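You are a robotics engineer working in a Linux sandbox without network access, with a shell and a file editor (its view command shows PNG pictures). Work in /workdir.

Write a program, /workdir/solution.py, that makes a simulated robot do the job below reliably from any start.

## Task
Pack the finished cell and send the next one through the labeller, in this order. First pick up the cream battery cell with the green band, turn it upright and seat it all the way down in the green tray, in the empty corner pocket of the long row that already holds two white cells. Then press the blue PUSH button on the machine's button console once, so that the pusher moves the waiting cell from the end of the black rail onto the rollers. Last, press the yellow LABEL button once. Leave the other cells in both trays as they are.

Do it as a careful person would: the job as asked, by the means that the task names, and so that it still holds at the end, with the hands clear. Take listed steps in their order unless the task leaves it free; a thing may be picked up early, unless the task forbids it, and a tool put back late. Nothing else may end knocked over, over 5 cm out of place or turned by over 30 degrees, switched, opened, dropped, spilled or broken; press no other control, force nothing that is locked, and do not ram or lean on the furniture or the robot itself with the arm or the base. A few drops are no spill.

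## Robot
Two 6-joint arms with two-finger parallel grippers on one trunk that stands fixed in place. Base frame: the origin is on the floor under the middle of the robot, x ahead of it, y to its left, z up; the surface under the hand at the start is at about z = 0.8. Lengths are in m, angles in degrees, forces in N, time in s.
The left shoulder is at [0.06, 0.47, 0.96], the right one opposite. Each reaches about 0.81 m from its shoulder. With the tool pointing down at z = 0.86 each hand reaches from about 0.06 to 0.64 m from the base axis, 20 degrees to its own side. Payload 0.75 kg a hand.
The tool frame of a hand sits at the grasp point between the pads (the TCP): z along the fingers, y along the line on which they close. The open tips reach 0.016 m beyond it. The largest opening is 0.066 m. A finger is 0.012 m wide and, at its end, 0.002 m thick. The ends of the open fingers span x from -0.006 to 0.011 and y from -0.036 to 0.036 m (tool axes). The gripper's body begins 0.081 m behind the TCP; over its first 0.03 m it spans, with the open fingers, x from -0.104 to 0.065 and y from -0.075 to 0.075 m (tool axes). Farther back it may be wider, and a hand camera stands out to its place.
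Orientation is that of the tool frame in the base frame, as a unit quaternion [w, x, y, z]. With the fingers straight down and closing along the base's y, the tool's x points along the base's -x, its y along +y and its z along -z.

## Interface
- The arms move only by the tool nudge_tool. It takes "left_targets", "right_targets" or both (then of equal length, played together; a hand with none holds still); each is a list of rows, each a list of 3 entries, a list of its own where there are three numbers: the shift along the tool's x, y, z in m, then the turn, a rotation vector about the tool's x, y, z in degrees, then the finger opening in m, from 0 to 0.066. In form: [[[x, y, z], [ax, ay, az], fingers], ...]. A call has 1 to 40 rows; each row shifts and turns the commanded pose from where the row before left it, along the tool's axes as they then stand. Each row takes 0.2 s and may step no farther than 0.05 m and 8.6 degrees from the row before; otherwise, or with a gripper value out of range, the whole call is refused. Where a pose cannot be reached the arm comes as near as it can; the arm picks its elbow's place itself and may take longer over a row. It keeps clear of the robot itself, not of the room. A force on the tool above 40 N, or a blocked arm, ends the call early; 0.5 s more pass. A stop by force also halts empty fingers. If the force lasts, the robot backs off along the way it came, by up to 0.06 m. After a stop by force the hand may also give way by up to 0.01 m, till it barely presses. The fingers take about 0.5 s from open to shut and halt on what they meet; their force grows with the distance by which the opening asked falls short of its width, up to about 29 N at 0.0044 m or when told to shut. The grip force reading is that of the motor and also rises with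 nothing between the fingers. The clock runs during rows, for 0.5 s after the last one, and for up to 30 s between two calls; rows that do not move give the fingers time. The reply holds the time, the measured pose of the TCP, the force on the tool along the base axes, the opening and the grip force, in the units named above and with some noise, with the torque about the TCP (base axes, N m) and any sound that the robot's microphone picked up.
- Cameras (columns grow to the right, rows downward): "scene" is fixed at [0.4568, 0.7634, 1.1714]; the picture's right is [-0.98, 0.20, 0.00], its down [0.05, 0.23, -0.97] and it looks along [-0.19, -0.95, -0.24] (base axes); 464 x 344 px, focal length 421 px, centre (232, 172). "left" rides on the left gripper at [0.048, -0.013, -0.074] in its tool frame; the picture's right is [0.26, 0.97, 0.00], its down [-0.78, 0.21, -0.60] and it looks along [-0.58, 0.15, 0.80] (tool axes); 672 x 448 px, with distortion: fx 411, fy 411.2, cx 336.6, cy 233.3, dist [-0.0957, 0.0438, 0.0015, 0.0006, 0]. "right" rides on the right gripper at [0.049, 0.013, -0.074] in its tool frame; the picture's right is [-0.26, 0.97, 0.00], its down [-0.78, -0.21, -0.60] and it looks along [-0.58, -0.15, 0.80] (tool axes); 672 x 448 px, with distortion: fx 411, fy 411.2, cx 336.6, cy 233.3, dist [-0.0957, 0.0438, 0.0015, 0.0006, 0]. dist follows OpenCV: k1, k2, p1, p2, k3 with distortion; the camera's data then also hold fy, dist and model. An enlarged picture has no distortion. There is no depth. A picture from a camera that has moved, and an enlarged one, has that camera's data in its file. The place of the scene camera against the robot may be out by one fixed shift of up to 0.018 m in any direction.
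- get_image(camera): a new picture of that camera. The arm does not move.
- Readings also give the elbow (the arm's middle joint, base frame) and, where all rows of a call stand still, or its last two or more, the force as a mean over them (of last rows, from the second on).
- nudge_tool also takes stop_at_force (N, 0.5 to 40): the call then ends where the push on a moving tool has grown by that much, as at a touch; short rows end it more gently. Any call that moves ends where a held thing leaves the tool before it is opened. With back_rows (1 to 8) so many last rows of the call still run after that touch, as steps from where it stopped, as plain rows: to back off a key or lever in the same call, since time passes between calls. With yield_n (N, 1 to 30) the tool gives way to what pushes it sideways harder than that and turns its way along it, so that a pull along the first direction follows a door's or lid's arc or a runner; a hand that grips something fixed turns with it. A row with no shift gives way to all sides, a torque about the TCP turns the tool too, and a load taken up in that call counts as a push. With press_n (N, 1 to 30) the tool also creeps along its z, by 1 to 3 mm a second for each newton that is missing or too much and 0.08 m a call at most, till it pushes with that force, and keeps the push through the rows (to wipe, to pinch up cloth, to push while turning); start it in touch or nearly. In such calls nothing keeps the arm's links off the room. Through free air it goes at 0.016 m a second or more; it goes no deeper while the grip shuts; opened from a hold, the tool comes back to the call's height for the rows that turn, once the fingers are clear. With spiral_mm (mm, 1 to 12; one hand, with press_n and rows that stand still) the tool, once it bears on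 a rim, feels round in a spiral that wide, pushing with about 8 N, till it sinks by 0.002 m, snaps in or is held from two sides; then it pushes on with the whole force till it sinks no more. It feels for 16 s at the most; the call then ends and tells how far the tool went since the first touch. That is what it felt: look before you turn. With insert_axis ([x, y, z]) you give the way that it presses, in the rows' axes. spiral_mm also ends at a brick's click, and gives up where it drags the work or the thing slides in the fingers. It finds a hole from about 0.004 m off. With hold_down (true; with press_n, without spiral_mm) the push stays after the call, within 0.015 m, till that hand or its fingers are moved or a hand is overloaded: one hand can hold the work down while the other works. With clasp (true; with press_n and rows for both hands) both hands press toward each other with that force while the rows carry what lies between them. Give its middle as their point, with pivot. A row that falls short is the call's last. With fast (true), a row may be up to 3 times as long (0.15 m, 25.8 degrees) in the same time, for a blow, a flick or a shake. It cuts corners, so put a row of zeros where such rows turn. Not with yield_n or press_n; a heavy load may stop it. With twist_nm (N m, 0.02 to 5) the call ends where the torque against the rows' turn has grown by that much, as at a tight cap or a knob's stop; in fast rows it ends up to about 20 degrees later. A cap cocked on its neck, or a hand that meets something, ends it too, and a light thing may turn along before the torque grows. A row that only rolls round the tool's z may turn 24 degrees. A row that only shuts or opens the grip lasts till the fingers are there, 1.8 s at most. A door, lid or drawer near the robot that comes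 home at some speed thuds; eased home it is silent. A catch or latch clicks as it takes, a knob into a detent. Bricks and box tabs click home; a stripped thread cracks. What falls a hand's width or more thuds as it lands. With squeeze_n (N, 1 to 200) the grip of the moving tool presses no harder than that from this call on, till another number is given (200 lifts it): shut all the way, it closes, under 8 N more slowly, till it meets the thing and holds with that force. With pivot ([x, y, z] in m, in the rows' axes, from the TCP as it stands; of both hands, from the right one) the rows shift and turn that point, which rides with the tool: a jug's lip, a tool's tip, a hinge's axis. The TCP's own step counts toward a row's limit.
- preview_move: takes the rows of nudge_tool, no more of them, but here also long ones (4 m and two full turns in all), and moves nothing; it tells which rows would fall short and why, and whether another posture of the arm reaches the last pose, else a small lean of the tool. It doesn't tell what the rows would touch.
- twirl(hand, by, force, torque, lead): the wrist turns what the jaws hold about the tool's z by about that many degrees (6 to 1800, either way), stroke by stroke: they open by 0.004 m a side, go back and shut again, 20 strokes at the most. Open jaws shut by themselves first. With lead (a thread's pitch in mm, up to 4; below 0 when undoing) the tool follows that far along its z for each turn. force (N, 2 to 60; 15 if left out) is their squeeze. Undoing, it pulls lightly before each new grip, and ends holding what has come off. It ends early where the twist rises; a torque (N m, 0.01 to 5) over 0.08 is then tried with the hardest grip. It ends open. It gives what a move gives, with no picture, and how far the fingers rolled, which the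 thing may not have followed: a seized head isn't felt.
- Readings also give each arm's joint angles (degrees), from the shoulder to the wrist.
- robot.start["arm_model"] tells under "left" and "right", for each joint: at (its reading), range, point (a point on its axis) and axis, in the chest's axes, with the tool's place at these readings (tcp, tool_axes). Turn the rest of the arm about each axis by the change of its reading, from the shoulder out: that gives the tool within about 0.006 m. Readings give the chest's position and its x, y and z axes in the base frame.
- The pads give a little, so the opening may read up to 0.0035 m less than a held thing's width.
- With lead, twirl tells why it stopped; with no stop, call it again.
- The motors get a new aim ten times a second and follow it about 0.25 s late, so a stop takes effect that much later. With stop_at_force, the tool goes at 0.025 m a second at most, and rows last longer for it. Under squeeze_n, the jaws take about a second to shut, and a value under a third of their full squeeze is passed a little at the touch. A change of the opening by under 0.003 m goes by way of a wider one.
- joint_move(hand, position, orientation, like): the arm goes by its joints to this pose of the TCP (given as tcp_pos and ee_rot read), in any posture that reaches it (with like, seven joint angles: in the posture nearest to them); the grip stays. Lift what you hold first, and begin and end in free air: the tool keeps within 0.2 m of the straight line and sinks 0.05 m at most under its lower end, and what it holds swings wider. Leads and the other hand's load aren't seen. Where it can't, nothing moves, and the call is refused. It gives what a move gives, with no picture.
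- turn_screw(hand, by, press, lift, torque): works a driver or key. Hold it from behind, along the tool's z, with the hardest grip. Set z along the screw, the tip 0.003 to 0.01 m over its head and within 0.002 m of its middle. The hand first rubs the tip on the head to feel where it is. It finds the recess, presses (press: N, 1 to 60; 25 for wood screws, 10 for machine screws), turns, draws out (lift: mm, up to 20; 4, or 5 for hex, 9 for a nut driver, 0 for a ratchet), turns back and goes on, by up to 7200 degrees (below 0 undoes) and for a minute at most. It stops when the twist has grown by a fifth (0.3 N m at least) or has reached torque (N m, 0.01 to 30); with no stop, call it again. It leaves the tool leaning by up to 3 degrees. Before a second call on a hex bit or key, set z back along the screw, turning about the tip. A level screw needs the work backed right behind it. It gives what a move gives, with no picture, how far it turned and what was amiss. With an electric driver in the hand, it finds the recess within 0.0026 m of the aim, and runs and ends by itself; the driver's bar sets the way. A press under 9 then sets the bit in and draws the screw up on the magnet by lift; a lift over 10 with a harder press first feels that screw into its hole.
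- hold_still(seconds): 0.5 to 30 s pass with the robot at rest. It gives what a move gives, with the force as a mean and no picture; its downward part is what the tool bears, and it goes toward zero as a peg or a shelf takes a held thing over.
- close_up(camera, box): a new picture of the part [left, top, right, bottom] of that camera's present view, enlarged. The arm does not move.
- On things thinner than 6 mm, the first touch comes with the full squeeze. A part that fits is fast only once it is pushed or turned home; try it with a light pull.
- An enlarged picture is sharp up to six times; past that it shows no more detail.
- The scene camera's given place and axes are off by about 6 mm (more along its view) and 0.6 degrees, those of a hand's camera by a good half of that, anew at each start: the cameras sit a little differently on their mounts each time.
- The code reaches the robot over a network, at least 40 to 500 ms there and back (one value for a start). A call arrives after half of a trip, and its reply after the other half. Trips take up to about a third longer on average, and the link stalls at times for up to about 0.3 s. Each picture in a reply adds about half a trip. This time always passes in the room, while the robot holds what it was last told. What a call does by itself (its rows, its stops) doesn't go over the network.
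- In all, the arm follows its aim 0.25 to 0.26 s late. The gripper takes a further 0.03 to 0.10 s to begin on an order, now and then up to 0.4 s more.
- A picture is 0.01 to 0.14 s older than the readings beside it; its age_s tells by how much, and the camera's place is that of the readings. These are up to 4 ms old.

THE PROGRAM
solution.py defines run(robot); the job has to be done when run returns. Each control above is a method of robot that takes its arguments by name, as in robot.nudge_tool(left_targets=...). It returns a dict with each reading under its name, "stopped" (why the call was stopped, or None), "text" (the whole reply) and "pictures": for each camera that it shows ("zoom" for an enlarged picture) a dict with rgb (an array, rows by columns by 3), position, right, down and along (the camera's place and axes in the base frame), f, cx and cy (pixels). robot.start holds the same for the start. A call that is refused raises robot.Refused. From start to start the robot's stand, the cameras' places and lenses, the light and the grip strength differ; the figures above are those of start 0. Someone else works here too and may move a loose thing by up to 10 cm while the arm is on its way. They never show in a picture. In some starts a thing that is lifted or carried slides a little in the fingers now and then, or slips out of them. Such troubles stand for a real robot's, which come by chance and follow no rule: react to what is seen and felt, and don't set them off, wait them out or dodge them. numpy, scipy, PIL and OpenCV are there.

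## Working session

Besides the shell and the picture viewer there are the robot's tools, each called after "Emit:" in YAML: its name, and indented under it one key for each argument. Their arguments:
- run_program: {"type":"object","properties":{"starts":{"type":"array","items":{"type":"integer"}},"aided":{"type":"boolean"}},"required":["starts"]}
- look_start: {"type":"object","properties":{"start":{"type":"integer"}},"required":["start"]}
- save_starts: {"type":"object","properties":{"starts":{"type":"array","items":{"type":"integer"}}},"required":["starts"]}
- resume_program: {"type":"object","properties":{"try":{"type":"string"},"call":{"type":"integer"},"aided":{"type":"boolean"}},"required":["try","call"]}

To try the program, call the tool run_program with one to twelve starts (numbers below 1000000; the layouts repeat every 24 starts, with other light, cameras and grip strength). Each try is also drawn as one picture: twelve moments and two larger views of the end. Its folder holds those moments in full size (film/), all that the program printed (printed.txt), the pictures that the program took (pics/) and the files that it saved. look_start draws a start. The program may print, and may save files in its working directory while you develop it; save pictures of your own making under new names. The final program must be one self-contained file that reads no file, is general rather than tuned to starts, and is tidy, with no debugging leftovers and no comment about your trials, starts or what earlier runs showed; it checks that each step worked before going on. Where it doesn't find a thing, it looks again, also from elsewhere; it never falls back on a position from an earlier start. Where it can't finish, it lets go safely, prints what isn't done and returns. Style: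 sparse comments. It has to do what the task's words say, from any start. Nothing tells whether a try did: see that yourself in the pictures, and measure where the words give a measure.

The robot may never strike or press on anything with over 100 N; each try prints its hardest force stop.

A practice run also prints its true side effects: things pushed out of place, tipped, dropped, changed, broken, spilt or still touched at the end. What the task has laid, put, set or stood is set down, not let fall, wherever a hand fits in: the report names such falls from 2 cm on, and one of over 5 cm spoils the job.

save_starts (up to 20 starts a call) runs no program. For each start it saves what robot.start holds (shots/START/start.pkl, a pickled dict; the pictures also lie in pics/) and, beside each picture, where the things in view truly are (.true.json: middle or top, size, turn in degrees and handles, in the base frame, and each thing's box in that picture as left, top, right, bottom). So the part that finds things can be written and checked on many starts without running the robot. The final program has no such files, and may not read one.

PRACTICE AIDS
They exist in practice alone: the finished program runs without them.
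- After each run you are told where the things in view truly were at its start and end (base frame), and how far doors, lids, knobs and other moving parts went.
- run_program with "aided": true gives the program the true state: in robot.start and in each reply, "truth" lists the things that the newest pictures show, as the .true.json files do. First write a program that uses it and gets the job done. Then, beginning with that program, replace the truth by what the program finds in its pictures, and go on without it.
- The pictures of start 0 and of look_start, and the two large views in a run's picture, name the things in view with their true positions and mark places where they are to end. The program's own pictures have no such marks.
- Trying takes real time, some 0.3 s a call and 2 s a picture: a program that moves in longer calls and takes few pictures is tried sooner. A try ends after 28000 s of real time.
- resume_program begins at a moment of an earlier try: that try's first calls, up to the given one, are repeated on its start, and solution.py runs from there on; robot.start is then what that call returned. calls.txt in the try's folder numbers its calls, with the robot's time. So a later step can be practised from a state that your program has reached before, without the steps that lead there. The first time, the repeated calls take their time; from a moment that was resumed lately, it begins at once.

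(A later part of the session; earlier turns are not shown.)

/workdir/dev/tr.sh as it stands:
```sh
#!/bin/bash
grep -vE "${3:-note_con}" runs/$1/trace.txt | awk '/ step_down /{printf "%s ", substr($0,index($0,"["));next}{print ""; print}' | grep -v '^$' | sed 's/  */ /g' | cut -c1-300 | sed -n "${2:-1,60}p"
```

Emit:
run_program:
  starts: [0,3,5,6,7,8,9,10]
  aided: true

```text
start 0: the program ran to its end; ended at 272 s after 83 calls; force stops 0; side effects: none; picture: runs/038_start0/film.png
truly, at the start (base frame, m): labelled cell middle [0.38, 0.195, 0.811], turned 0.0 degrees; green finished tray pocket two top [0.371, 0.067, 0.803], turned 180.0 degrees; blue push button middle [0.517, 0.031, 0.857], slid to -0.0 (shut 0.0, open 0.003); yellow label button middle [0.517, -0.009, 0.857], slid to -0.0 (shut 0.0, open 0.003); stock cell middle [0.371, -0.047, 0.838], turned -90.0 degrees; stock cell middle [0.371, -0.009, 0.838], turned -90.0 degrees; stock cell middle [0.409, -0.047, 0.838], turned -90.0 degrees; green finished tray middle [0.39, 0.01, 0.813], turned 180.0 degrees; red emergency stop middle [0.517, -0.142, 0.877], slid to 0.0 (shut 0.0, open 0.006); black reset button middle [0.517, -0.089, 0.857], slid to -0.0 (shut 0.0, open 0.003); green cycle button middle [0.517, -0.049, 0.857], slid to -0.0 (shut 0.0, open 0.003); white feed button middle [0.517, 0.071, 0.857], slid to -0.0 (shut 0.0, open 0.003); new cell middle [0.519, 0.153, 0.838], turned -61.0 degrees; new cell middle [0.519, 0.191, 0.838], turned -99.0 degrees; red main switch middle [0.571, -0.142, 0.862], turned to 90.0 degrees (shut 0.0, open 90.0); new cell middle [0.519, 0.229, 0.838], turned 94.0 degrees
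truly, at the end (base frame, m): labelled cell middle [0.368, 0.067, 0.838], turned -102.0 degrees; green finished tray pocket two top [0.368, 0.068, 0.803], turned -179.0 degrees; blue push button middle [0.517, 0.031, 0.857], slid to -0.0 (shut 0.0, open 0.003); yellow label button middle [0.517, -0.009, 0.857], slid to -0.0 (shut 0.0, open 0.003); new cell middle [0.519, 0.267, 0.838], turned -111.0 degrees; new cell middle [0.519, 0.229, 0.838], turned 94.0 degrees; stock cell middle [0.37, -0.046, 0.838], turned -89.0 degrees; red emergency stop middle [0.517, -0.142, 0.877], slid to 0.0 (shut 0.0, open 0.006); new cell middle [0.519, 0.191, 0.838], turned -99.0 degrees
truly, parts that move: blue push button slides from 0 (shut) to 3 (open) mm: -0 at the start, -0 to -0 on the way, -0 at the end; yellow label button slides from 0 (shut) to 3 (open) mm: -0 at the start, -0 to -0 on the way, -0 at the end; red emergency stop slides from 0 (shut) to 6 (open) mm: 0 at the start, 0 to 0 on the way, 0 at the end; black reset button slides from 0 (shut) to 3 (open) mm: -0 at the start, -0 to -0 on the way, -0 at the end; green cycle button slides from 0 (shut) to 3 (open) mm: -0 at the start, -0 to -0 on the way, -0 at the end; white feed button slides from 0 (shut) to 3 (open) mm: -0 at the start, -0 to -0 on the way, -0 at the end; red main switch turns from 0 (shut) to 90 (open) degrees: 90 at the start, 90 to 90 on the way, 90 at the end; red tester probe slides from 0 (shut) to 13 (open) mm: 0 at the start, 0 to 0 on the way, 0 at the end
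DROP at share 0.72 [365.2 121.9 891.1] width 0.0
cpu 27 heard [] {'pick': 2, 'feel_in': 1, 'lay_down': 0, 'recover': 1, 'back_away': 0, 'EXC': 1}

start 3: the program ran to its end; ended at 199 s after 69 calls; force stops 0; side effects: none; picture: runs/038_start3/film.png
truly, at the start (base frame, m): labelled cell middle [0.38, 0.195, 0.811], turned 0.0 degrees; green finished tray pocket two top [0.371, 0.067, 0.803], turned 180.0 degrees; blue push button middle [0.517, 0.031, 0.857], slid to -0.0 (shut 0.0, open 0.003); yellow label button middle [0.517, -0.009, 0.857], slid to -0.0 (shut 0.0, open 0.003); stock cell middle [0.371, -0.047, 0.838], turned -90.0 degrees; stock cell middle [0.371, -0.009, 0.838], turned -90.0 degrees; stock cell middle [0.409, -0.047, 0.838], turned -90.0 degrees; green finished tray middle [0.39, 0.01, 0.813], turned 180.0 degrees; white feed button middle [0.517, 0.071, 0.857], slid to -0.0 (shut 0.0, open 0.003); new cell middle [0.519, 0.153, 0.838], turned -61.0 degrees; new cell middle [0.519, 0.191, 0.838], turned -99.0 degrees; red emergency stop middle [0.517, -0.142, 0.877], slid to 0.0 (shut 0.0, open 0.006); new cell middle [0.519, 0.229, 0.838], turned 94.0 degrees; black reset button middle [0.517, -0.089, 0.857], slid to -0.0 (shut 0.0, open 0.003); green cycle button middle [0.517, -0.049, 0.857], slid to -0.0 (shut 0.0, open 0.003); new cell middle [0.519, 0.267, 0.838], turned -111.0 degrees
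truly, at the end (base frame, m): labelled cell middle [0.371, 0.066, 0.838], turned 30.0 degrees; green finished tray pocket two top [0.371, 0.067, 0.803], turned -180.0 degrees; blue push button middle [0.517, 0.031, 0.857], slid to -0.0 (shut 0.0, open 0.003); yellow label button middle [0.517, -0.009, 0.857], slid to -0.0 (shut 0.0, open 0.003); new cell middle [0.519, 0.267, 0.838], turned -111.0 degrees; stock cell middle [0.371, -0.047, 0.838], turned -90.0 degrees; red emergency stop middle [0.517, -0.142, 0.877], slid to 0.0 (shut 0.0, open 0.006); new cell middle [0.519, 0.229, 0.838], turned 94.0 degrees
truly, parts that move: blue push button slides from 0 (shut) to 3 (open) mm: -0 at the start, -0 to -0 on the way, -0 at the end; yellow label button slides from 0 (shut) to 3 (open) mm: -0 at the start, -0 to -0 on the way, -0 at the end; white feed button slides from 0 (shut) to 3 (open) mm: -0 at the start, -0 to -0 on the way, -0 at the end; red emergency stop slides from 0 (shut) to 6 (open) mm: 0 at the start, 0 to 0 on the way, 0 at the end; black reset button slides from 0 (shut) to 3 (open) mm: -0 at the start, -0 to -0 on the way, -0 at the end; green cycle button slides from 0 (shut) to 3 (open) mm: -0 at the start, -0 to -0 on the way, -0 at the end; red main switch turns from 0 (shut) to 90 (open) degrees: 90 at the start, 90 to 90 on the way, 90 at the end
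DROP at share 0.90 [373.2  85.3 905.2] width 0.0189
cpu 25 heard [] {'pick': 1, 'feel_in': 1, 'lay_down': 0, 'recover': 1, 'back_away': 0, 'EXC': 1}

start 5: the program ran to its end; ended at 254 s after 78 calls; force stops 0; side effects: none; picture: runs/038_start5/film.png
truly, at the start (base frame, m): labelled cell middle [0.38, 0.095, 0.811], turned 0.0 degrees; green finished tray pocket two top [0.371, -0.033, 0.803], turned -180.0 degrees; blue push button middle [0.517, -0.069, 0.857], slid to -0.0 (shut 0.0, open 0.003); yellow label button middle [0.517, -0.109, 0.857], slid to -0.0 (shut 0.0, open 0.003); stock cell middle [0.371, -0.147, 0.838], turned -90.0 degrees; red emergency stop middle [0.517, -0.242, 0.877], slid to 0.0 (shut 0.0, open 0.006); stock cell middle [0.409, -0.147, 0.838], turned -90.0 degrees; stock cell middle [0.371, -0.109, 0.838], turned -90.0 degrees; black reset button middle [0.517, -0.189, 0.857], slid to -0.0 (shut 0.0, open 0.003); green cycle button middle [0.517, -0.149, 0.857], slid to -0.0 (shut 0.0, open 0.003); green finished tray middle [0.39, -0.09, 0.813], turned -180.0 degrees; red main switch middle [0.571, -0.242, 0.862], turned to 90.0 degrees (shut 0.0, open 90.0); white feed button middle [0.517, -0.029, 0.857], slid to -0.0 (shut 0.0, open 0.003); new cell middle [0.519, 0.053, 0.838], turned -61.0 degrees; new cell middle [0.519, 0.091, 0.838], turned -99.0 degrees; new cell middle [0.519, 0.129, 0.838], turned 94.0 degrees
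truly, at the end (base frame, m): labelled cell middle [0.372, -0.033, 0.838], turned 97.0 degrees; green finished tray pocket two top [0.371, -0.033, 0.803], turned 180.0 degrees; blue push button middle [0.517, -0.069, 0.857], slid to -0.0 (shut 0.0, open 0.003); yellow label button middle [0.517, -0.109, 0.857], slid to -0.0 (shut 0.0, open 0.003); stock cell middle [0.371, -0.147, 0.838], turned -90.0 degrees; stock cell middle [0.409, -0.147, 0.838], turned -90.0 degrees; stock cell middle [0.371, -0.109, 0.838], turned -90.0 degrees; red emergency stop middle [0.517, -0.242, 0.877], slid to 0.0 (shut 0.0, open 0.006); red tester probe middle [0.522, 0.38, 0.856], slid to 0.0 (shut 0.0, open 0.013); black reset button middle [0.517, -0.189, 0.857], slid to -0.0 (shut 0.0, open 0.003); green finished tray middle [0.39, -0.09, 0.813], turned 180.0 degrees; green cycle button middle [0.517, -0.149, 0.857], slid to -0.0 (shut 0.0, open 0.003)
truly, parts that move: blue push button slides from 0 (shut) to 3 (open) mm: -0 at the start, -0 to -0 on the way, -0 at the end; yellow label button slides from 0 (shut) to 3 (open) mm: -0 at the start, -0 to -0 on the way, -0 at the end; red emergency stop slides from 0 (shut) to 6 (open) mm: 0 at the start, 0 to 0 on the way, 0 at the end; black reset button slides from 0 (shut) to 3 (open) mm: -0 at the start, -0 to -0 on the way, -0 at the end; green cycle button slides from 0 (shut) to 3 (open) mm: -0 at the start, -0 to -0 on the way, -0 at the end; red main switch turns from 0 (shut) to 90 (open) degrees: 90 at the start, 90 to 90 on the way, 90 at the end; white feed button slides from 0 (shut) to 3 (open) mm: -0 at the start, -0 to -0 on the way, -0 at the end; red tester probe slides from 0 (shut) to 13 (open) mm: 0 at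 the start, 0 to 0 on the way, 0 at the end
DROP at share 0.38 [367.9  -4.3 862.7] width 0.0087
cpu 30 heard [] {'pick': 2, 'feel_in': 1, 'lay_down': 0, 'recover': 1, 'back_away': 0, 'EXC': 1}

start 6: the program ran to its end; ended at 316 s after 113 calls; force stops 0; side effects: none; picture: runs/038_start6/film.png
truly, at the start (base frame, m): labelled cell middle [0.38, 0.195, 0.811], turned 0.0 degrees; green finished tray pocket two top [0.371, 0.067, 0.803], turned 180.0 degrees; blue push button middle [0.517, 0.031, 0.857], slid to -0.0 (shut 0.0, open 0.003); yellow label button middle [0.517, -0.009, 0.857], slid to -0.0 (shut 0.0, open 0.003); stock cell middle [0.371, -0.047, 0.838], turned -90.0 degrees; stock cell middle [0.371, -0.009, 0.838], turned -90.0 degrees; stock cell middle [0.409, -0.047, 0.838], turned -90.0 degrees; green finished tray middle [0.39, 0.01, 0.813], turned 180.0 degrees; red emergency stop middle [0.517, -0.142, 0.877], slid to 0.0 (shut 0.0, open 0.006); new cell middle [0.519, 0.191, 0.838], turned -99.0 degrees; new cell middle [0.519, 0.153, 0.838], turned -61.0 degrees; new cell middle [0.519, 0.229, 0.838], turned 94.0 degrees; black reset button middle [0.517, -0.089, 0.857], slid to -0.0 (shut 0.0, open 0.003); green cycle button middle [0.517, -0.049, 0.857], slid to -0.0 (shut 0.0, open 0.003); new cell middle [0.519, 0.267, 0.838], turned -111.0 degrees; blue returned cell middle [0.557, 0.191, 0.838], turned -70.0 degrees
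truly, at the end (base frame, m): labelled cell middle [0.372, 0.066, 0.838], turned 158.0 degrees; green finished tray pocket two top [0.371, 0.067, 0.803], turned 180.0 degrees; blue push button middle [0.517, 0.031, 0.857], slid to -0.0 (shut 0.0, open 0.003); yellow label button middle [0.517, -0.009, 0.857], slid to -0.0 (shut 0.0, open 0.003); new cell middle [0.519, 0.267, 0.838], turned -111.0 degrees; stock cell middle [0.371, -0.047, 0.838], turned -90.0 degrees; red emergency stop middle [0.517, -0.142, 0.877], slid to 0.0 (shut 0.0, open 0.006); new cell middle [0.519, 0.229, 0.838], turned 94.0 degrees
truly, parts that move: blue push button slides from 0 (shut) to 3 (open) mm: -0 at the start, -0 to -0 on the way, -0 at the end; yellow label button slides from 0 (shut) to 3 (open) mm: -0 at the start, -0 to -0 on the way, -0 at the end; red emergency stop slides from 0 (shut) to 6 (open) mm: 0 at the start, 0 to 0 on the way, 0 at the end; black reset button slides from 0 (shut) to 3 (open) mm: -0 at the start, -0 to -0 on the way, -0 at the end; green cycle button slides from 0 (shut) to 3 (open) mm: -0 at the start, -0 to -0 on the way, -0 at the end; red main switch turns from 0 (shut) to 90 (open) degrees: 90 at the start, 90 to 90 on the way, 90 at the end; red tester probe slides from 0 (shut) to 13 (open) mm: 0 at the start, 0 to 0 on the way, 0 at the end; white feed button slides from 0 (shut) to 3 (open) mm: -0 at the start, -0 to -0 on the way, -0 at the end
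DROP at share 0.66 [373.1 126.3 883.7] width 0.0
cpu 29 heard [] {'pick': 3, 'feel_in': 1, 'lay_down': 1, 'recover': 1, 'back_away': 0, 'EXC': 1}

start 7: the program ran to its end; ended at 416 s after 198 calls; force stops 0; side effects: none; picture: runs/038_start7/film.png
truly, at the start (base frame, m): labelled cell middle [0.38, 0.145, 0.811], turned 0.0 degrees; green finished tray pocket two top [0.371, 0.017, 0.803], turned 180.0 degrees; blue push button middle [0.517, -0.019, 0.857], slid to -0.0 (shut 0.0, open 0.003); yellow label button middle [0.517, -0.059, 0.857], slid to -0.0 (shut 0.0, open 0.003); stock cell middle [0.371, -0.097, 0.838], turned -90.0 degrees; stock cell middle [0.371, -0.059, 0.838], turned -90.0 degrees; stock cell middle [0.409, -0.097, 0.838], turned -90.0 degrees; green finished tray middle [0.39, -0.04, 0.813], turned 180.0 degrees; red emergency stop middle [0.517, -0.192, 0.877], slid to 0.0 (shut 0.0, open 0.006); green cycle button middle [0.517, -0.099, 0.857], slid to -0.0 (shut 0.0, open 0.003); black reset button middle [0.517, -0.139, 0.857], slid to -0.0 (shut 0.0, open 0.003); white feed button middle [0.517, 0.021, 0.857], slid to -0.0 (shut 0.0, open 0.003); new cell middle [0.519, 0.103, 0.838], turned -61.0 degrees; new cell middle [0.519, 0.141, 0.838], turned -99.0 degrees; new cell middle [0.519, 0.179, 0.838], turned 94.0 degrees; new cell middle [0.519, 0.217, 0.838], turned -111.0 degrees
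truly, at the end (base frame, m): labelled cell middle [0.373, 0.018, 0.838], turned 161.0 degrees; green finished tray pocket two top [0.372, 0.018, 0.803], turned 180.0 degrees; blue push button middle [0.517, -0.019, 0.857], slid to -0.0 (shut 0.0, open 0.003); yellow label button middle [0.517, -0.059, 0.857], slid to -0.0 (shut 0.0, open 0.003); stock cell middle [0.371, -0.096, 0.838], turned -90.0 degrees; red emergency stop middle [0.517, -0.192, 0.877], slid to 0.0 (shut 0.0, open 0.006); stock cell middle [0.409, -0.096, 0.838], turned -90.0 degrees; stock cell middle [0.371, -0.058, 0.838], turned -90.0 degrees; red tester probe middle [0.522, 0.43, 0.856], slid to 0.0 (shut 0.0, open 0.013); new cell middle [0.519, 0.217, 0.838], turned -111.0 degrees; black reset button middle [0.517, -0.139, 0.857], slid to -0.0 (shut 0.0, open 0.003)
truly, parts that move: blue push button slides from 0 (shut) to 3 (open) mm: -0 at the start, -0 to -0 on the way, -0 at the end; yellow label button slides from 0 (shut) to 3 (open) mm: -0 at the start, -0 to -0 on the way, -0 at the end; red emergency stop slides from 0 (shut) to 6 (open) mm: 0 at the start, 0 to 0 on the way, 0 at the end; green cycle button slides from 0 (shut) to 3 (open) mm: -0 at the start, -0 to -0 on the way, -0 at the end; black reset button slides from 0 (shut) to 3 (open) mm: -0 at the start, -0 to -0 on the way, -0 at the end; white feed button slides from 0 (shut) to 3 (open) mm: -0 at the start, -0 to -0 on the way, -0 at the end; red main switch turns from 0 (shut) to 90 (open) degrees: 90 at the start, 90 to 90 on the way, 90 at the end; red tester probe slides from 0 (shut) to 13 (open) mm: 0 at the start, 0 to 0 on the way, 0 at the end
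DROP at share 0.79 [366.   14.2 902.5] width 0.0
cpu 39 heard [] {'pick': 2, 'feel_in': 5, 'lay_down': 0, 'recover': 1, 'back_away': 0, 'EXC': 1}

start 8: the program ran to its end; ended at 201 s after 51 calls; force stops 0; side effects: none; picture: runs/038_start8/film.png
truly, at the start (base frame, m): labelled cell middle [0.38, 0.095, 0.811], turned 0.0 degrees; green finished tray pocket two top [0.371, -0.033, 0.803], turned -180.0 degrees; blue push button middle [0.517, -0.069, 0.857], slid to -0.0 (shut 0.0, open 0.003); yellow label button middle [0.517, -0.109, 0.857], slid to -0.0 (shut 0.0, open 0.003); stock cell middle [0.371, -0.147, 0.838], turned -90.0 degrees; red emergency stop middle [0.517, -0.242, 0.877], slid to 0.0 (shut 0.0, open 0.006); stock cell middle [0.409, -0.147, 0.838], turned -90.0 degrees; stock cell middle [0.371, -0.109, 0.838], turned -90.0 degrees; black reset button middle [0.517, -0.189, 0.857], slid to -0.0 (shut 0.0, open 0.003); green cycle button middle [0.517, -0.149, 0.857], slid to -0.0 (shut 0.0, open 0.003); green finished tray middle [0.39, -0.09, 0.813], turned -180.0 degrees; red main switch middle [0.571, -0.242, 0.862], turned to 90.0 degrees (shut 0.0, open 90.0); white feed button middle [0.517, -0.029, 0.857], slid to -0.0 (shut 0.0, open 0.003); new cell middle [0.519, 0.091, 0.838], turned -99.0 degrees; new cell middle [0.519, 0.129, 0.838], turned 94.0 degrees; new cell middle [0.519, 0.053, 0.838], turned -61.0 degrees
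truly, at the end (base frame, m): labelled cell middle [0.324, 0.008, 0.835], turned -4.0 degrees; green finished tray pocket two top [0.371, -0.033, 0.803], turned 180.0 degrees; blue push button middle [0.517, -0.069, 0.857], slid to -0.0 (shut 0.0, open 0.003); yellow label button middle [0.517, -0.109, 0.857], slid to -0.0 (shut 0.0, open 0.003); stock cell middle [0.371, -0.147, 0.838], turned -90.0 degrees; stock cell middle [0.409, -0.147, 0.838], turned -90.0 degrees; stock cell middle [0.371, -0.109, 0.838], turned -90.0 degrees; red emergency stop middle [0.517, -0.242, 0.877], slid to 0.0 (shut 0.0, open 0.006); red tester probe middle [0.522, 0.38, 0.856], slid to 0.0 (shut 0.0, open 0.013); black reset button middle [0.517, -0.189, 0.857], slid to -0.0 (shut 0.0, open 0.003); green finished tray middle [0.39, -0.09, 0.813], turned 180.0 degrees; green cycle button middle [0.517, -0.149, 0.857], slid to -0.0 (shut 0.0, open 0.003)
truly, parts that move: blue push button slides from 0 (shut) to 3 (open) mm: -0 at the start, -0 to -0 on the way, -0 at the end; yellow label button slides from 0 (shut) to 3 (open) mm: -0 at the start, -0 to -0 on the way, -0 at the end; red emergency stop slides from 0 (shut) to 6 (open) mm: 0 at the start, 0 to 0 on the way, 0 at the end; black reset button slides from 0 (shut) to 3 (open) mm: -0 at the start, -0 to -0 on the way, -0 at the end; green cycle button slides from 0 (shut) to 3 (open) mm: -0 at the start, -0 to -0 on the way, -0 at the end; red main switch turns from 0 (shut) to 90 (open) degrees: 90 at the start, 90 to 90 on the way, 90 at the end; white feed button slides from 0 (shut) to 3 (open) mm: -0 at the start, -0 to -0 on the way, -0 at the end; red tester probe slides from 0 (shut) to 13 (open) mm: 0 at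 the start, 0 to 0 on the way, 0 at the end
DROP at share 0.97 [352.4 -31.5 899.2] width 0.0
Not done: seat the cream cell in the green tray; press PUSH; press LABEL (the cell lies where no hand can take it).
cpu 20 heard [] {'pick': 1, 'feel_in': 0, 'lay_down': 0, 'recover': 1, 'back_away': 0, 'EXC': 2}

start 9: the program ran to its end; ended at 156 s after 46 calls; force stops 0; side effects: none; picture: runs/038_start9/film.png
truly, at the start (base frame, m): labelled cell middle [0.38, 0.145, 0.811], turned 0.0 degrees; green finished tray pocket two top [0.371, 0.017, 0.803], turned -180.0 degrees; blue push button middle [0.517, -0.019, 0.857], slid to -0.0 (shut 0.0, open 0.003); yellow label button middle [0.517, -0.059, 0.857], slid to -0.0 (shut 0.0, open 0.003); stock cell middle [0.371, -0.097, 0.838], turned -90.0 degrees; stock cell middle [0.371, -0.059, 0.838], turned -90.0 degrees; stock cell middle [0.409, -0.097, 0.838], turned -90.0 degrees; green finished tray middle [0.39, -0.04, 0.813], turned -180.0 degrees; red emergency stop middle [0.517, -0.192, 0.877], slid to 0.0 (shut 0.0, open 0.006); green cycle button middle [0.517, -0.099, 0.857], slid to -0.0 (shut 0.0, open 0.003); black reset button middle [0.517, -0.139, 0.857], slid to -0.0 (shut 0.0, open 0.003); white feed button middle [0.517, 0.021, 0.857], slid to -0.0 (shut 0.0, open 0.003); new cell middle [0.519, 0.141, 0.838], turned -99.0 degrees; new cell middle [0.519, 0.103, 0.838], turned -61.0 degrees; new cell middle [0.519, 0.179, 0.838], turned 94.0 degrees; red main switch middle [0.571, -0.192, 0.862], turned to 90.0 degrees (shut 0.0, open 90.0)
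truly, at the end (base frame, m): labelled cell middle [0.371, 0.017, 0.838], turned 128.0 degrees; green finished tray pocket two top [0.371, 0.017, 0.803], turned -180.0 degrees; blue push button middle [0.517, -0.019, 0.857], slid to -0.0 (shut 0.0, open 0.003); yellow label button middle [0.517, -0.059, 0.857], slid to -0.0 (shut 0.0, open 0.003); stock cell middle [0.371, -0.097, 0.838], turned -90.0 degrees; stock cell middle [0.409, -0.097, 0.838], turned -90.0 degrees; red emergency stop middle [0.517, -0.192, 0.877], slid to 0.0 (shut 0.0, open 0.006); stock cell middle [0.371, -0.059, 0.838], turned -90.0 degrees; red tester probe middle [0.522, 0.43, 0.856], slid to 0.0 (shut 0.0, open 0.013); new cell middle [0.519, 0.217, 0.838], turned -110.0 degrees
truly, parts that move: blue push button slides from 0 (shut) to 3 (open) mm: -0 at the start, -0 to -0 on the way, -0 at the end; yellow label button slides from 0 (shut) to 3 (open) mm: -0 at the start, -0 to -0 on the way, -0 at the end; red emergency stop slides from 0 (shut) to 6 (open) mm: 0 at the start, 0 to 0 on the way, 0 at the end; green cycle button slides from 0 (shut) to 3 (open) mm: -0 at the start, -0 to -0 on the way, -0 at the end; black reset button slides from 0 (shut) to 3 (open) mm: -0 at the start, -0 to -0 on the way, -0 at the end; white feed button slides from 0 (shut) to 3 (open) mm: -0 at the start, -0 to -0 on the way, -0 at the end; red main switch turns from 0 (shut) to 90 (open) degrees: 90 at the start, 90 to 90 on the way, 90 at the end; red tester probe slides from 0 (shut) to 13 (open) mm: 0 at the start, 0 to 0 on the way, 0 at the end
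DROP at share 0.91 [368.1  13.3 899. ] width 0.0
cpu 18 heard [] {'pick': 1, 'feel_in': 0, 'lay_down': 0, 'recover': 1, 'back_away': 0, 'EXC': 1}

start 10: the program ran to its end; ended at 274 s after 93 calls; force stops 0; side effects: none; picture: runs/038_start10/film.png
truly, at the start (base frame, m): labelled cell middle [0.38, 0.095, 0.811], turned 0.0 degrees; green finished tray pocket two top [0.371, -0.033, 0.803], turned -180.0 degrees; blue push button middle [0.517, -0.069, 0.857], slid to -0.0 (shut 0.0, open 0.003); yellow label button middle [0.517, -0.109, 0.857], slid to -0.0 (shut 0.0, open 0.003); stock cell middle [0.371, -0.147, 0.838], turned -90.0 degrees; stock cell middle [0.371, -0.109, 0.838], turned -90.0 degrees; stock cell middle [0.409, -0.147, 0.838], turned -90.0 degrees; red emergency stop middle [0.517, -0.242, 0.877], slid to 0.0 (shut 0.0, open 0.006); green finished tray middle [0.39, -0.09, 0.813], turned -180.0 degrees; black reset button middle [0.517, -0.189, 0.857], slid to -0.0 (shut 0.0, open 0.003); green cycle button middle [0.517, -0.149, 0.857], slid to -0.0 (shut 0.0, open 0.003); new cell middle [0.519, 0.091, 0.838], turned -99.0 degrees; new cell middle [0.519, 0.129, 0.838], turned 94.0 degrees; new cell middle [0.519, 0.053, 0.838], turned -61.0 degrees; new cell middle [0.519, 0.167, 0.838], turned -110.0 degrees; white feed button middle [0.517, -0.029, 0.857], slid to -0.0 (shut 0.0, open 0.003)
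truly, at the end (base frame, m): labelled cell middle [0.334, 0.081, 0.811], turned -89.0 degrees; green finished tray pocket two top [0.381, -0.031, 0.803], turned 176.0 degrees; blue push button middle [0.517, -0.069, 0.857], slid to -0.0 (shut 0.0, open 0.003); yellow label button middle [0.517, -0.109, 0.857], slid to -0.0 (shut 0.0, open 0.003); stock cell middle [0.374, -0.145, 0.838], turned -94.0 degrees; stock cell middle [0.412, -0.147, 0.838], turned -94.0 degrees; stock cell middle [0.375, -0.107, 0.838], turned -93.0 degrees; red emergency stop middle [0.517, -0.242, 0.877], slid to 0.0 (shut 0.0, open 0.006); red tester probe middle [0.522, 0.38, 0.856], slid to 0.0 (shut 0.0, open 0.013); black reset button middle [0.517, -0.189, 0.857], slid to -0.0 (shut 0.0, open 0.003); green finished tray middle [0.396, -0.089, 0.813], turned 176.0 degrees; green cycle button middle [0.517, -0.149, 0.857], slid to -0.0 (shut 0.0, open 0.003)
truly, parts that move: blue push button slides from 0 (shut) to 3 (open) mm: -0 at the start, -0 to -0 on the way, -0 at the end; yellow label button slides from 0 (shut) to 3 (open) mm: -0 at the start, -0 to -0 on the way, -0 at the end; red emergency stop slides from 0 (shut) to 6 (open) mm: 0 at the start, 0 to 0 on the way, 0 at the end; black reset button slides from 0 (shut) to 3 (open) mm: -0 at the start, -0 to -0 on the way, -0 at the end; green cycle button slides from 0 (shut) to 3 (open) mm: -0 at the start, -0 to -0 on the way, -0 at the end; white feed button slides from 0 (shut) to 3 (open) mm: -0 at the start, -0 to -0 on the way, -0 at the end; red main switch turns from 0 (shut) to 90 (open) degrees: 90 at the start, 90 to 90 on the way, 90 at the end; red tester probe slides from 0 (shut) to 13 (open) mm: 0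 at the start, 0 to 0 on the way, 0 at the end
DROP at share 0.53 [376.  -28.6 886.3] width 0.0
Not done: seat the cream cell in the green tray; press PUSH; press LABEL (the green tray is no longer to be seen).
cpu 34 heard [] {'pick': 2, 'feel_in': 0, 'lay_down': 1, 'recover': 1, 'back_away': 1, 'EXC': 2}
```

```bash
cd /workdir; dev/tr.sh 038_start10 1,60 'note_con' | cut -c1-220; echo; dev/tr.sh 038_start8 8,40 'note_con'| cut -c1-200; echo; dev/tr.sh 038_start7 8,70 'note_con'| cut -c1-260
```

```text
23 t97 note_cell True [379.3 97.1 811.3] 90 0.0 ([0.38, 0.095, 0.811], 0.0, 90)
23 t97 survey [array([ 1.3, 0.3, -0.3, -4. , 0.1, 1.9]), array([-0.4, -0.2, 0.2, 2.1, -0.4, 2.9])] n 8 1 cost 15.0 tray [388.9 -87.9 826. ] con [518. -68. 861.] -0.2
26 t112 note_cell True [378. 97.7 811.6] 90 -0.01 ([0.38, 0.095, 0.811], 0.0, 90)
28 t116 note_cell True [378.6 98.4 811.2] 90 -0.01 ([0.38, 0.095, 0.811], 0.0, 90)
30 t120 note_cell True [378.5 98.4 812.2] 90 -0.01 ([0.38, 0.095, 0.811], 0.0, 90)
33 t127 pick True right [ 54. 49. 65. 31. 42. -55.] 0.0199 ([0.381, 0.095, 0.82], 1.0, 89)
34 t127 gauge [-39.5 0.4 37.6] [47. -0.5]
35 t127 find_tray_again True [391.7 -91.7 825.9]
35 t127 watch_tray 
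39 t139 EXC bring Stopped('slipped')
41 t144 recover 
42 t144 find_tray_again False [388.9 -87.9 826. ]
42 t144 note_cell True [380.3 -10.5 836.6] 104 -0.0 ([0.382, -0.012, 0.837], 14.0, 90)
42 t144 find_cell 
44 t148 note_cell True [380.3 -9.7 837.3] 104 -0.01 ([0.382, -0.012, 0.837], 14.0, 90)
50 t161 note_cell True [380.7 -8.6 837. ] 104 -0.01 ([0.382, -0.012, 0.837], 14.0, 90)
57 t174 note_cell True [380.8 -9.3 837.5] 104 -0.01 ([0.382, -0.012, 0.837], 14.0, 90)
63 t187 pick True right [ 45. 34. 84. 34. 49. -79.] 0.0199 ([0.382, -0.014, 0.852], 13.0, 90)
64 t187 gauge [-41.7 -0.7 33.7] [49.6 0.8]
65 t187 find_tray_again True [368.9 -45. 864.7]
65 t187 watch_tray 
68 t202 gauge [-41.6 -0.6 34. ] [49.5 0.6]
68 t202 find_tray_again False [368.9 -45. 864.7]
70 t207 gauge [-41.5 -0.5 34.2] [49.4 0.5]
70 t207 find_tray_again False [368.9 -45. 864.7]
72 t211 gauge [-41.6 -0.2 33.9] [49.5 0.3]
72 t211 find_tray_again False [368.9 -45. 864.7]
74 t217 gauge [-41.5 -0.5 34.2] [49.4 0.5]
74 t217 find_tray_again False [368.9 -45. 864.7]
76 t222 gauge [-41.6 -0.4 34.2] [49.4 0.4]
76 t222 find_tray_again False [368.9 -45. 864.7]
76 t222 EXC back_away Failed('the green tray is no longer to be seen')
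[ 6.2 -3. 14.8] [ 6.1 -2.9 15.3] [ 3.3 -1.3 11.8] [ 1.4 -1.2 10.5] [ 0.1 -0.7 8.8] [ 0.2 -0.3 5.8] [ 0.5 -0. 4.7] [0.8 0.3 4.1] [-1. -0.1 0. ] [1.2 0.2 3.8] 
92 t268 lay_down 

36 t138 find_tray_again False [378.6 -93.4 826. ]
36 t138 watch_tray 
41 t160 EXC bring Stopped('slipped')
43 t165 recover 
44 t165 find_tray_again True [379.1 -92.5 826.9]
44 t165 note_cell False
46 t175 find_tray_again True [380.6 -93.8 825.3]
46 t175 note_cell False
48 t185 find_tray_again True [379.7 -93.4 824.8]
48 t185 note_cell False
50 t195 find_tray_again True [380.4 -95.3 825.1]
50 t195 note_cell True [318.3 9.8 828.7] 72 -1.0 ([0.324, 0.008, 0.835], -4.0, 180)
50 t195 find_cell 
50 t195 EXC turning_grasp Failed('the cell lies where no hand can take it')

34 t120 find_tray_again True [390.5 -40.6 826.3]
34 t120 watch_tray 
39 t136 EXC bring Stopped('slipped')
41 t141 recover 
42 t141 find_tray_again True [387.8 -40.3 824.5]
42 t141 note_cell True [393.3 -4.2 837.1] 139 -0.01 ([0.395, -0.004, 0.837], 50.0, 90)
42 t141 find_cell 
44 t149 note_cell True [394.4 -5.6 837.4] 139 -0.0 ([0.395, -0.004, 0.837], 50.0, 90)
47 t156 note_cell True [393.1 -4.2 835.6] 139 -0.01 ([0.395, -0.004, 0.837], 50.0, 90)
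51 t164 note_cell True [393. -4.1 836.4] 139 -0.02 ([0.395, -0.004, 0.837], 50.0, 90)
54 t171 pick True right [ 39. 57. 43. 41. 89. -107.] 0.0201 ([0.397, -0.004, 0.862], 51.0, 90)
55 t171 gauge [-34.9 0. 43.5] [42.6 0. ]
56 t171 find_tray_again True [389.4 -36.7 828. ]
56 t171 watch_tray 
59 t184 gauge [-36.5 -0.5 43.4] [42.7 0.7]
59 t184 find_tray_again True [388.3 -39.4 826.6]
59 t184 bring True [ 73. 39. 75. -55. 61. -82.] foot-rim [-1. 2.1 16.2] tilt [-0.3 -1.1] ([0.37, 0.019, 0.878], 162.0, 1)
[ 4.9 2.1 23.7] [ 4.9 2.1 27.8] [ 2.8 1. 27.3] [ 1. 0.6 24.9] [ 0.3 0.5 22.7] [ 0. 0.4 22.3] [-0.1 0.2 21.8] [-1.1 0.3 18.1] [-1. -0.4 17.6] [-0.2 -1.1 17.8] [-0. -1.2 17.6] [-0.2 -0.2 17.5] [-0.3 -0.1 17.2] [ 1.8 0.7 17. ] [ 1. 0.5 15.1] [ 0.3 0.3 13.7] [ 0.3
82 t221 feel_in foot-rim [ 0.2 -1.3 10.2] tilt [-1. -3.] ([0.371, 0.015, 0.872], 163.0, 3)
83 t221 gauge [-36.6 -0.5 43.3] [42.8 0.6]
83 t221 find_tray_again True [388.4 -39.4 825.9]
86 t226 gauge [-36.5 -0.1 43.4] [42.7 0.3]
86 t226 find_tray_again True [388.4 -39.3 826.1]
86 t226 bring True [ 73. 39. 75. -54. 61. -82.] foot-rim [-1.2 1. 15.2] tilt [ 0. -0.6] ([0.37, 0.019, 0.877], 162.0, 1)
[ 0.5 1.4 10.4] [-0.5 0.1 8.1] [-0.7 -0. 7.7] [ 0.9 -0. 8.2] [ 1.1 -0.1 7.9] [-0.5 -0.7 5.4] [-0.5 -0.3 5. ] [-0.2 0.4 4.8] [0.8 0.5 5.2] [0.8 0.4 4.9] [1.2 0.4 4.8] [1.7 0.4 4.5] [0.8 0.3 2.5] [-0.1 -0.4 -0.2] [-0.2 -0.4 1.3] [-0.4 -0.2 0.6] [1.7 1. 1.3] [-0.
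107 t260 feel_in foot-rim [ 0.9 1.4 -2.4] tilt [-0. -1.7] ([0.372, 0.018, 0.859], 161.0, 2)
108 t260 gauge [-36.7 0.2 43.2] [42.9 -0.1]
108 t260 find_tray_again True [388.5 -39.1 825.5]
111 t265 gauge [-36.5 0.2 43.4] [42.7 -0. ]
111 t265 find_tray_again True [388.8 -38.9 826.3]
111 t265 bring True [ 72. 40. 74. -54. 61. -82.] foot-rim [ 0.6 1.8 16.7] tilt [-0.1 -0.7] ([0.372, 0.02, 0.879], 162.0, 1)
[ 1.6 0.2 12.7] [ 0.2 1.1 10.9] [ 0. 0.5 10.3] [-0.2 0.4 10. ] [-0.2 0.3 9.8] [ 1.9 0.3 10.3] [ 1.5 -0. 8.6] [-0.1 -0.7 5.9] [0.3 1.2 5.1] [ 0.5 -0.1 4.5] [ 0.4 -0.3 4. ] [ 0.3 -0.4 3.7] [ 0.3 -0.5 3.4] [-0.3 -0.8 2.3] [ 0.4 -0.2 1.4] [0.6 0. 1.1] [ 0.3 -0.1 2
134 t302 feel_in foot-rim [0.6 2.5 0.5] tilt [-0.3 -2.1] ([0.372, 0.02, 0.862], 162.0, 2)
135 t302 gauge [-36.6 0.3 43.3] [42.8 -0.2]
135 t302 find_tray_again True [388.6 -38.9 825.6]
138 t308 gauge [-36.6 0.2 43.3] [42.8 -0.1]
138 t308 find_tray_again True [388.5 -38.8 825.6]
138 t308 bring True [ 73. 40. 74. -54. 62. -81.] foot-rim [ 0.2 -0.1 17.6] tilt [-0.3 -0.7] ([0.372, 0.018, 0.879], 161.0, 1)
[ 0.4 1.2 11.6] [ 0.5 0.9 10.4] [ 0.5 0.3 10. ] [-0.2 -0.4 8.2] [-0.4 -0.4 7.9] [ 0.8 -0.7 8.3] [ 0.6 -0.6 8. ] [ 0.5 -0.8 7.6] [0.7 0.7 6.5] [0.4 0. 4.7] [ 0.3 -0.1 4.2] [ 0.2 -0.3 3.7] [ 0.7 -0.1 3.5] [ 0.8 -0.2 3.2] [ 0.2 -0.3 1.7] [-0.5 -0.4 0.2] [3.1 0. 5
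161 t344 feel_in foot-rim [ 1.4 2.9 -0.2] tilt [-0.7 -2.5] ([0.373, 0.02, 0.861], 161.0, 3)
162 t344 gauge [-36.6 0.4 43.3] [42.8 -0.3]
162 t344 find_tray_again True [388.6 -39.2 825.6]
165 t350 gauge [-36.5 0.4 43.4] [42.7 -0.3]
165 t350 find_tray_again True [388.4 -38.9 826.2]
165 t350 bring True [ 73. 40. 74. -54. 61. -81.] foot-rim [ 0.9 1.6 16.4] tilt [-0.1 -0.5] ([0.372, 0.02, 0.878], 161.0, 1)
[ 2.5 0.5 11.8] [0.6 0.2 9.1] [-0.5 0.1 7.1] [-0.6 0.5 6.6] [-0.7 0.4 6.4] [1.6 0.5 7.2] [ 1.4 -0.3 5.3] [0.9 0.2 4.6] [0.3 0.4 3.9] [-0.3 -0.2 2.7] [-0.1 0.4 1. ] [-1.3 -1.2 -2.2] [-1.4 -0.6 -0.4] [-1.9 -0.3 -0.4] [-1.7 -0. -0.9] [-2.1 -1.1 -1.3] [-2.4 -0.4 -
192 t398 feel_in foot-rim [ 0.9 -0.2 -23.7] tilt [ 0.1 -0.6] ([0.373, 0.018, 0.838], 161.0, 1)
193 t398 gauge [-36.1 -0.8 44.1] [42.3 0.6]
193 t398 find_tray_again True [388.6 -39.2 825.2]
196 t406 seat True
197 t406 find_tray_again True [388.6 -39.2 825.2]
197 t406 note_cell True [371.7 18.4 835.2] -171 1.0 ([0.373, 0.018, 0.838], 161.0, 0)
197 t406 find_cell 
197 t406 pack 
```

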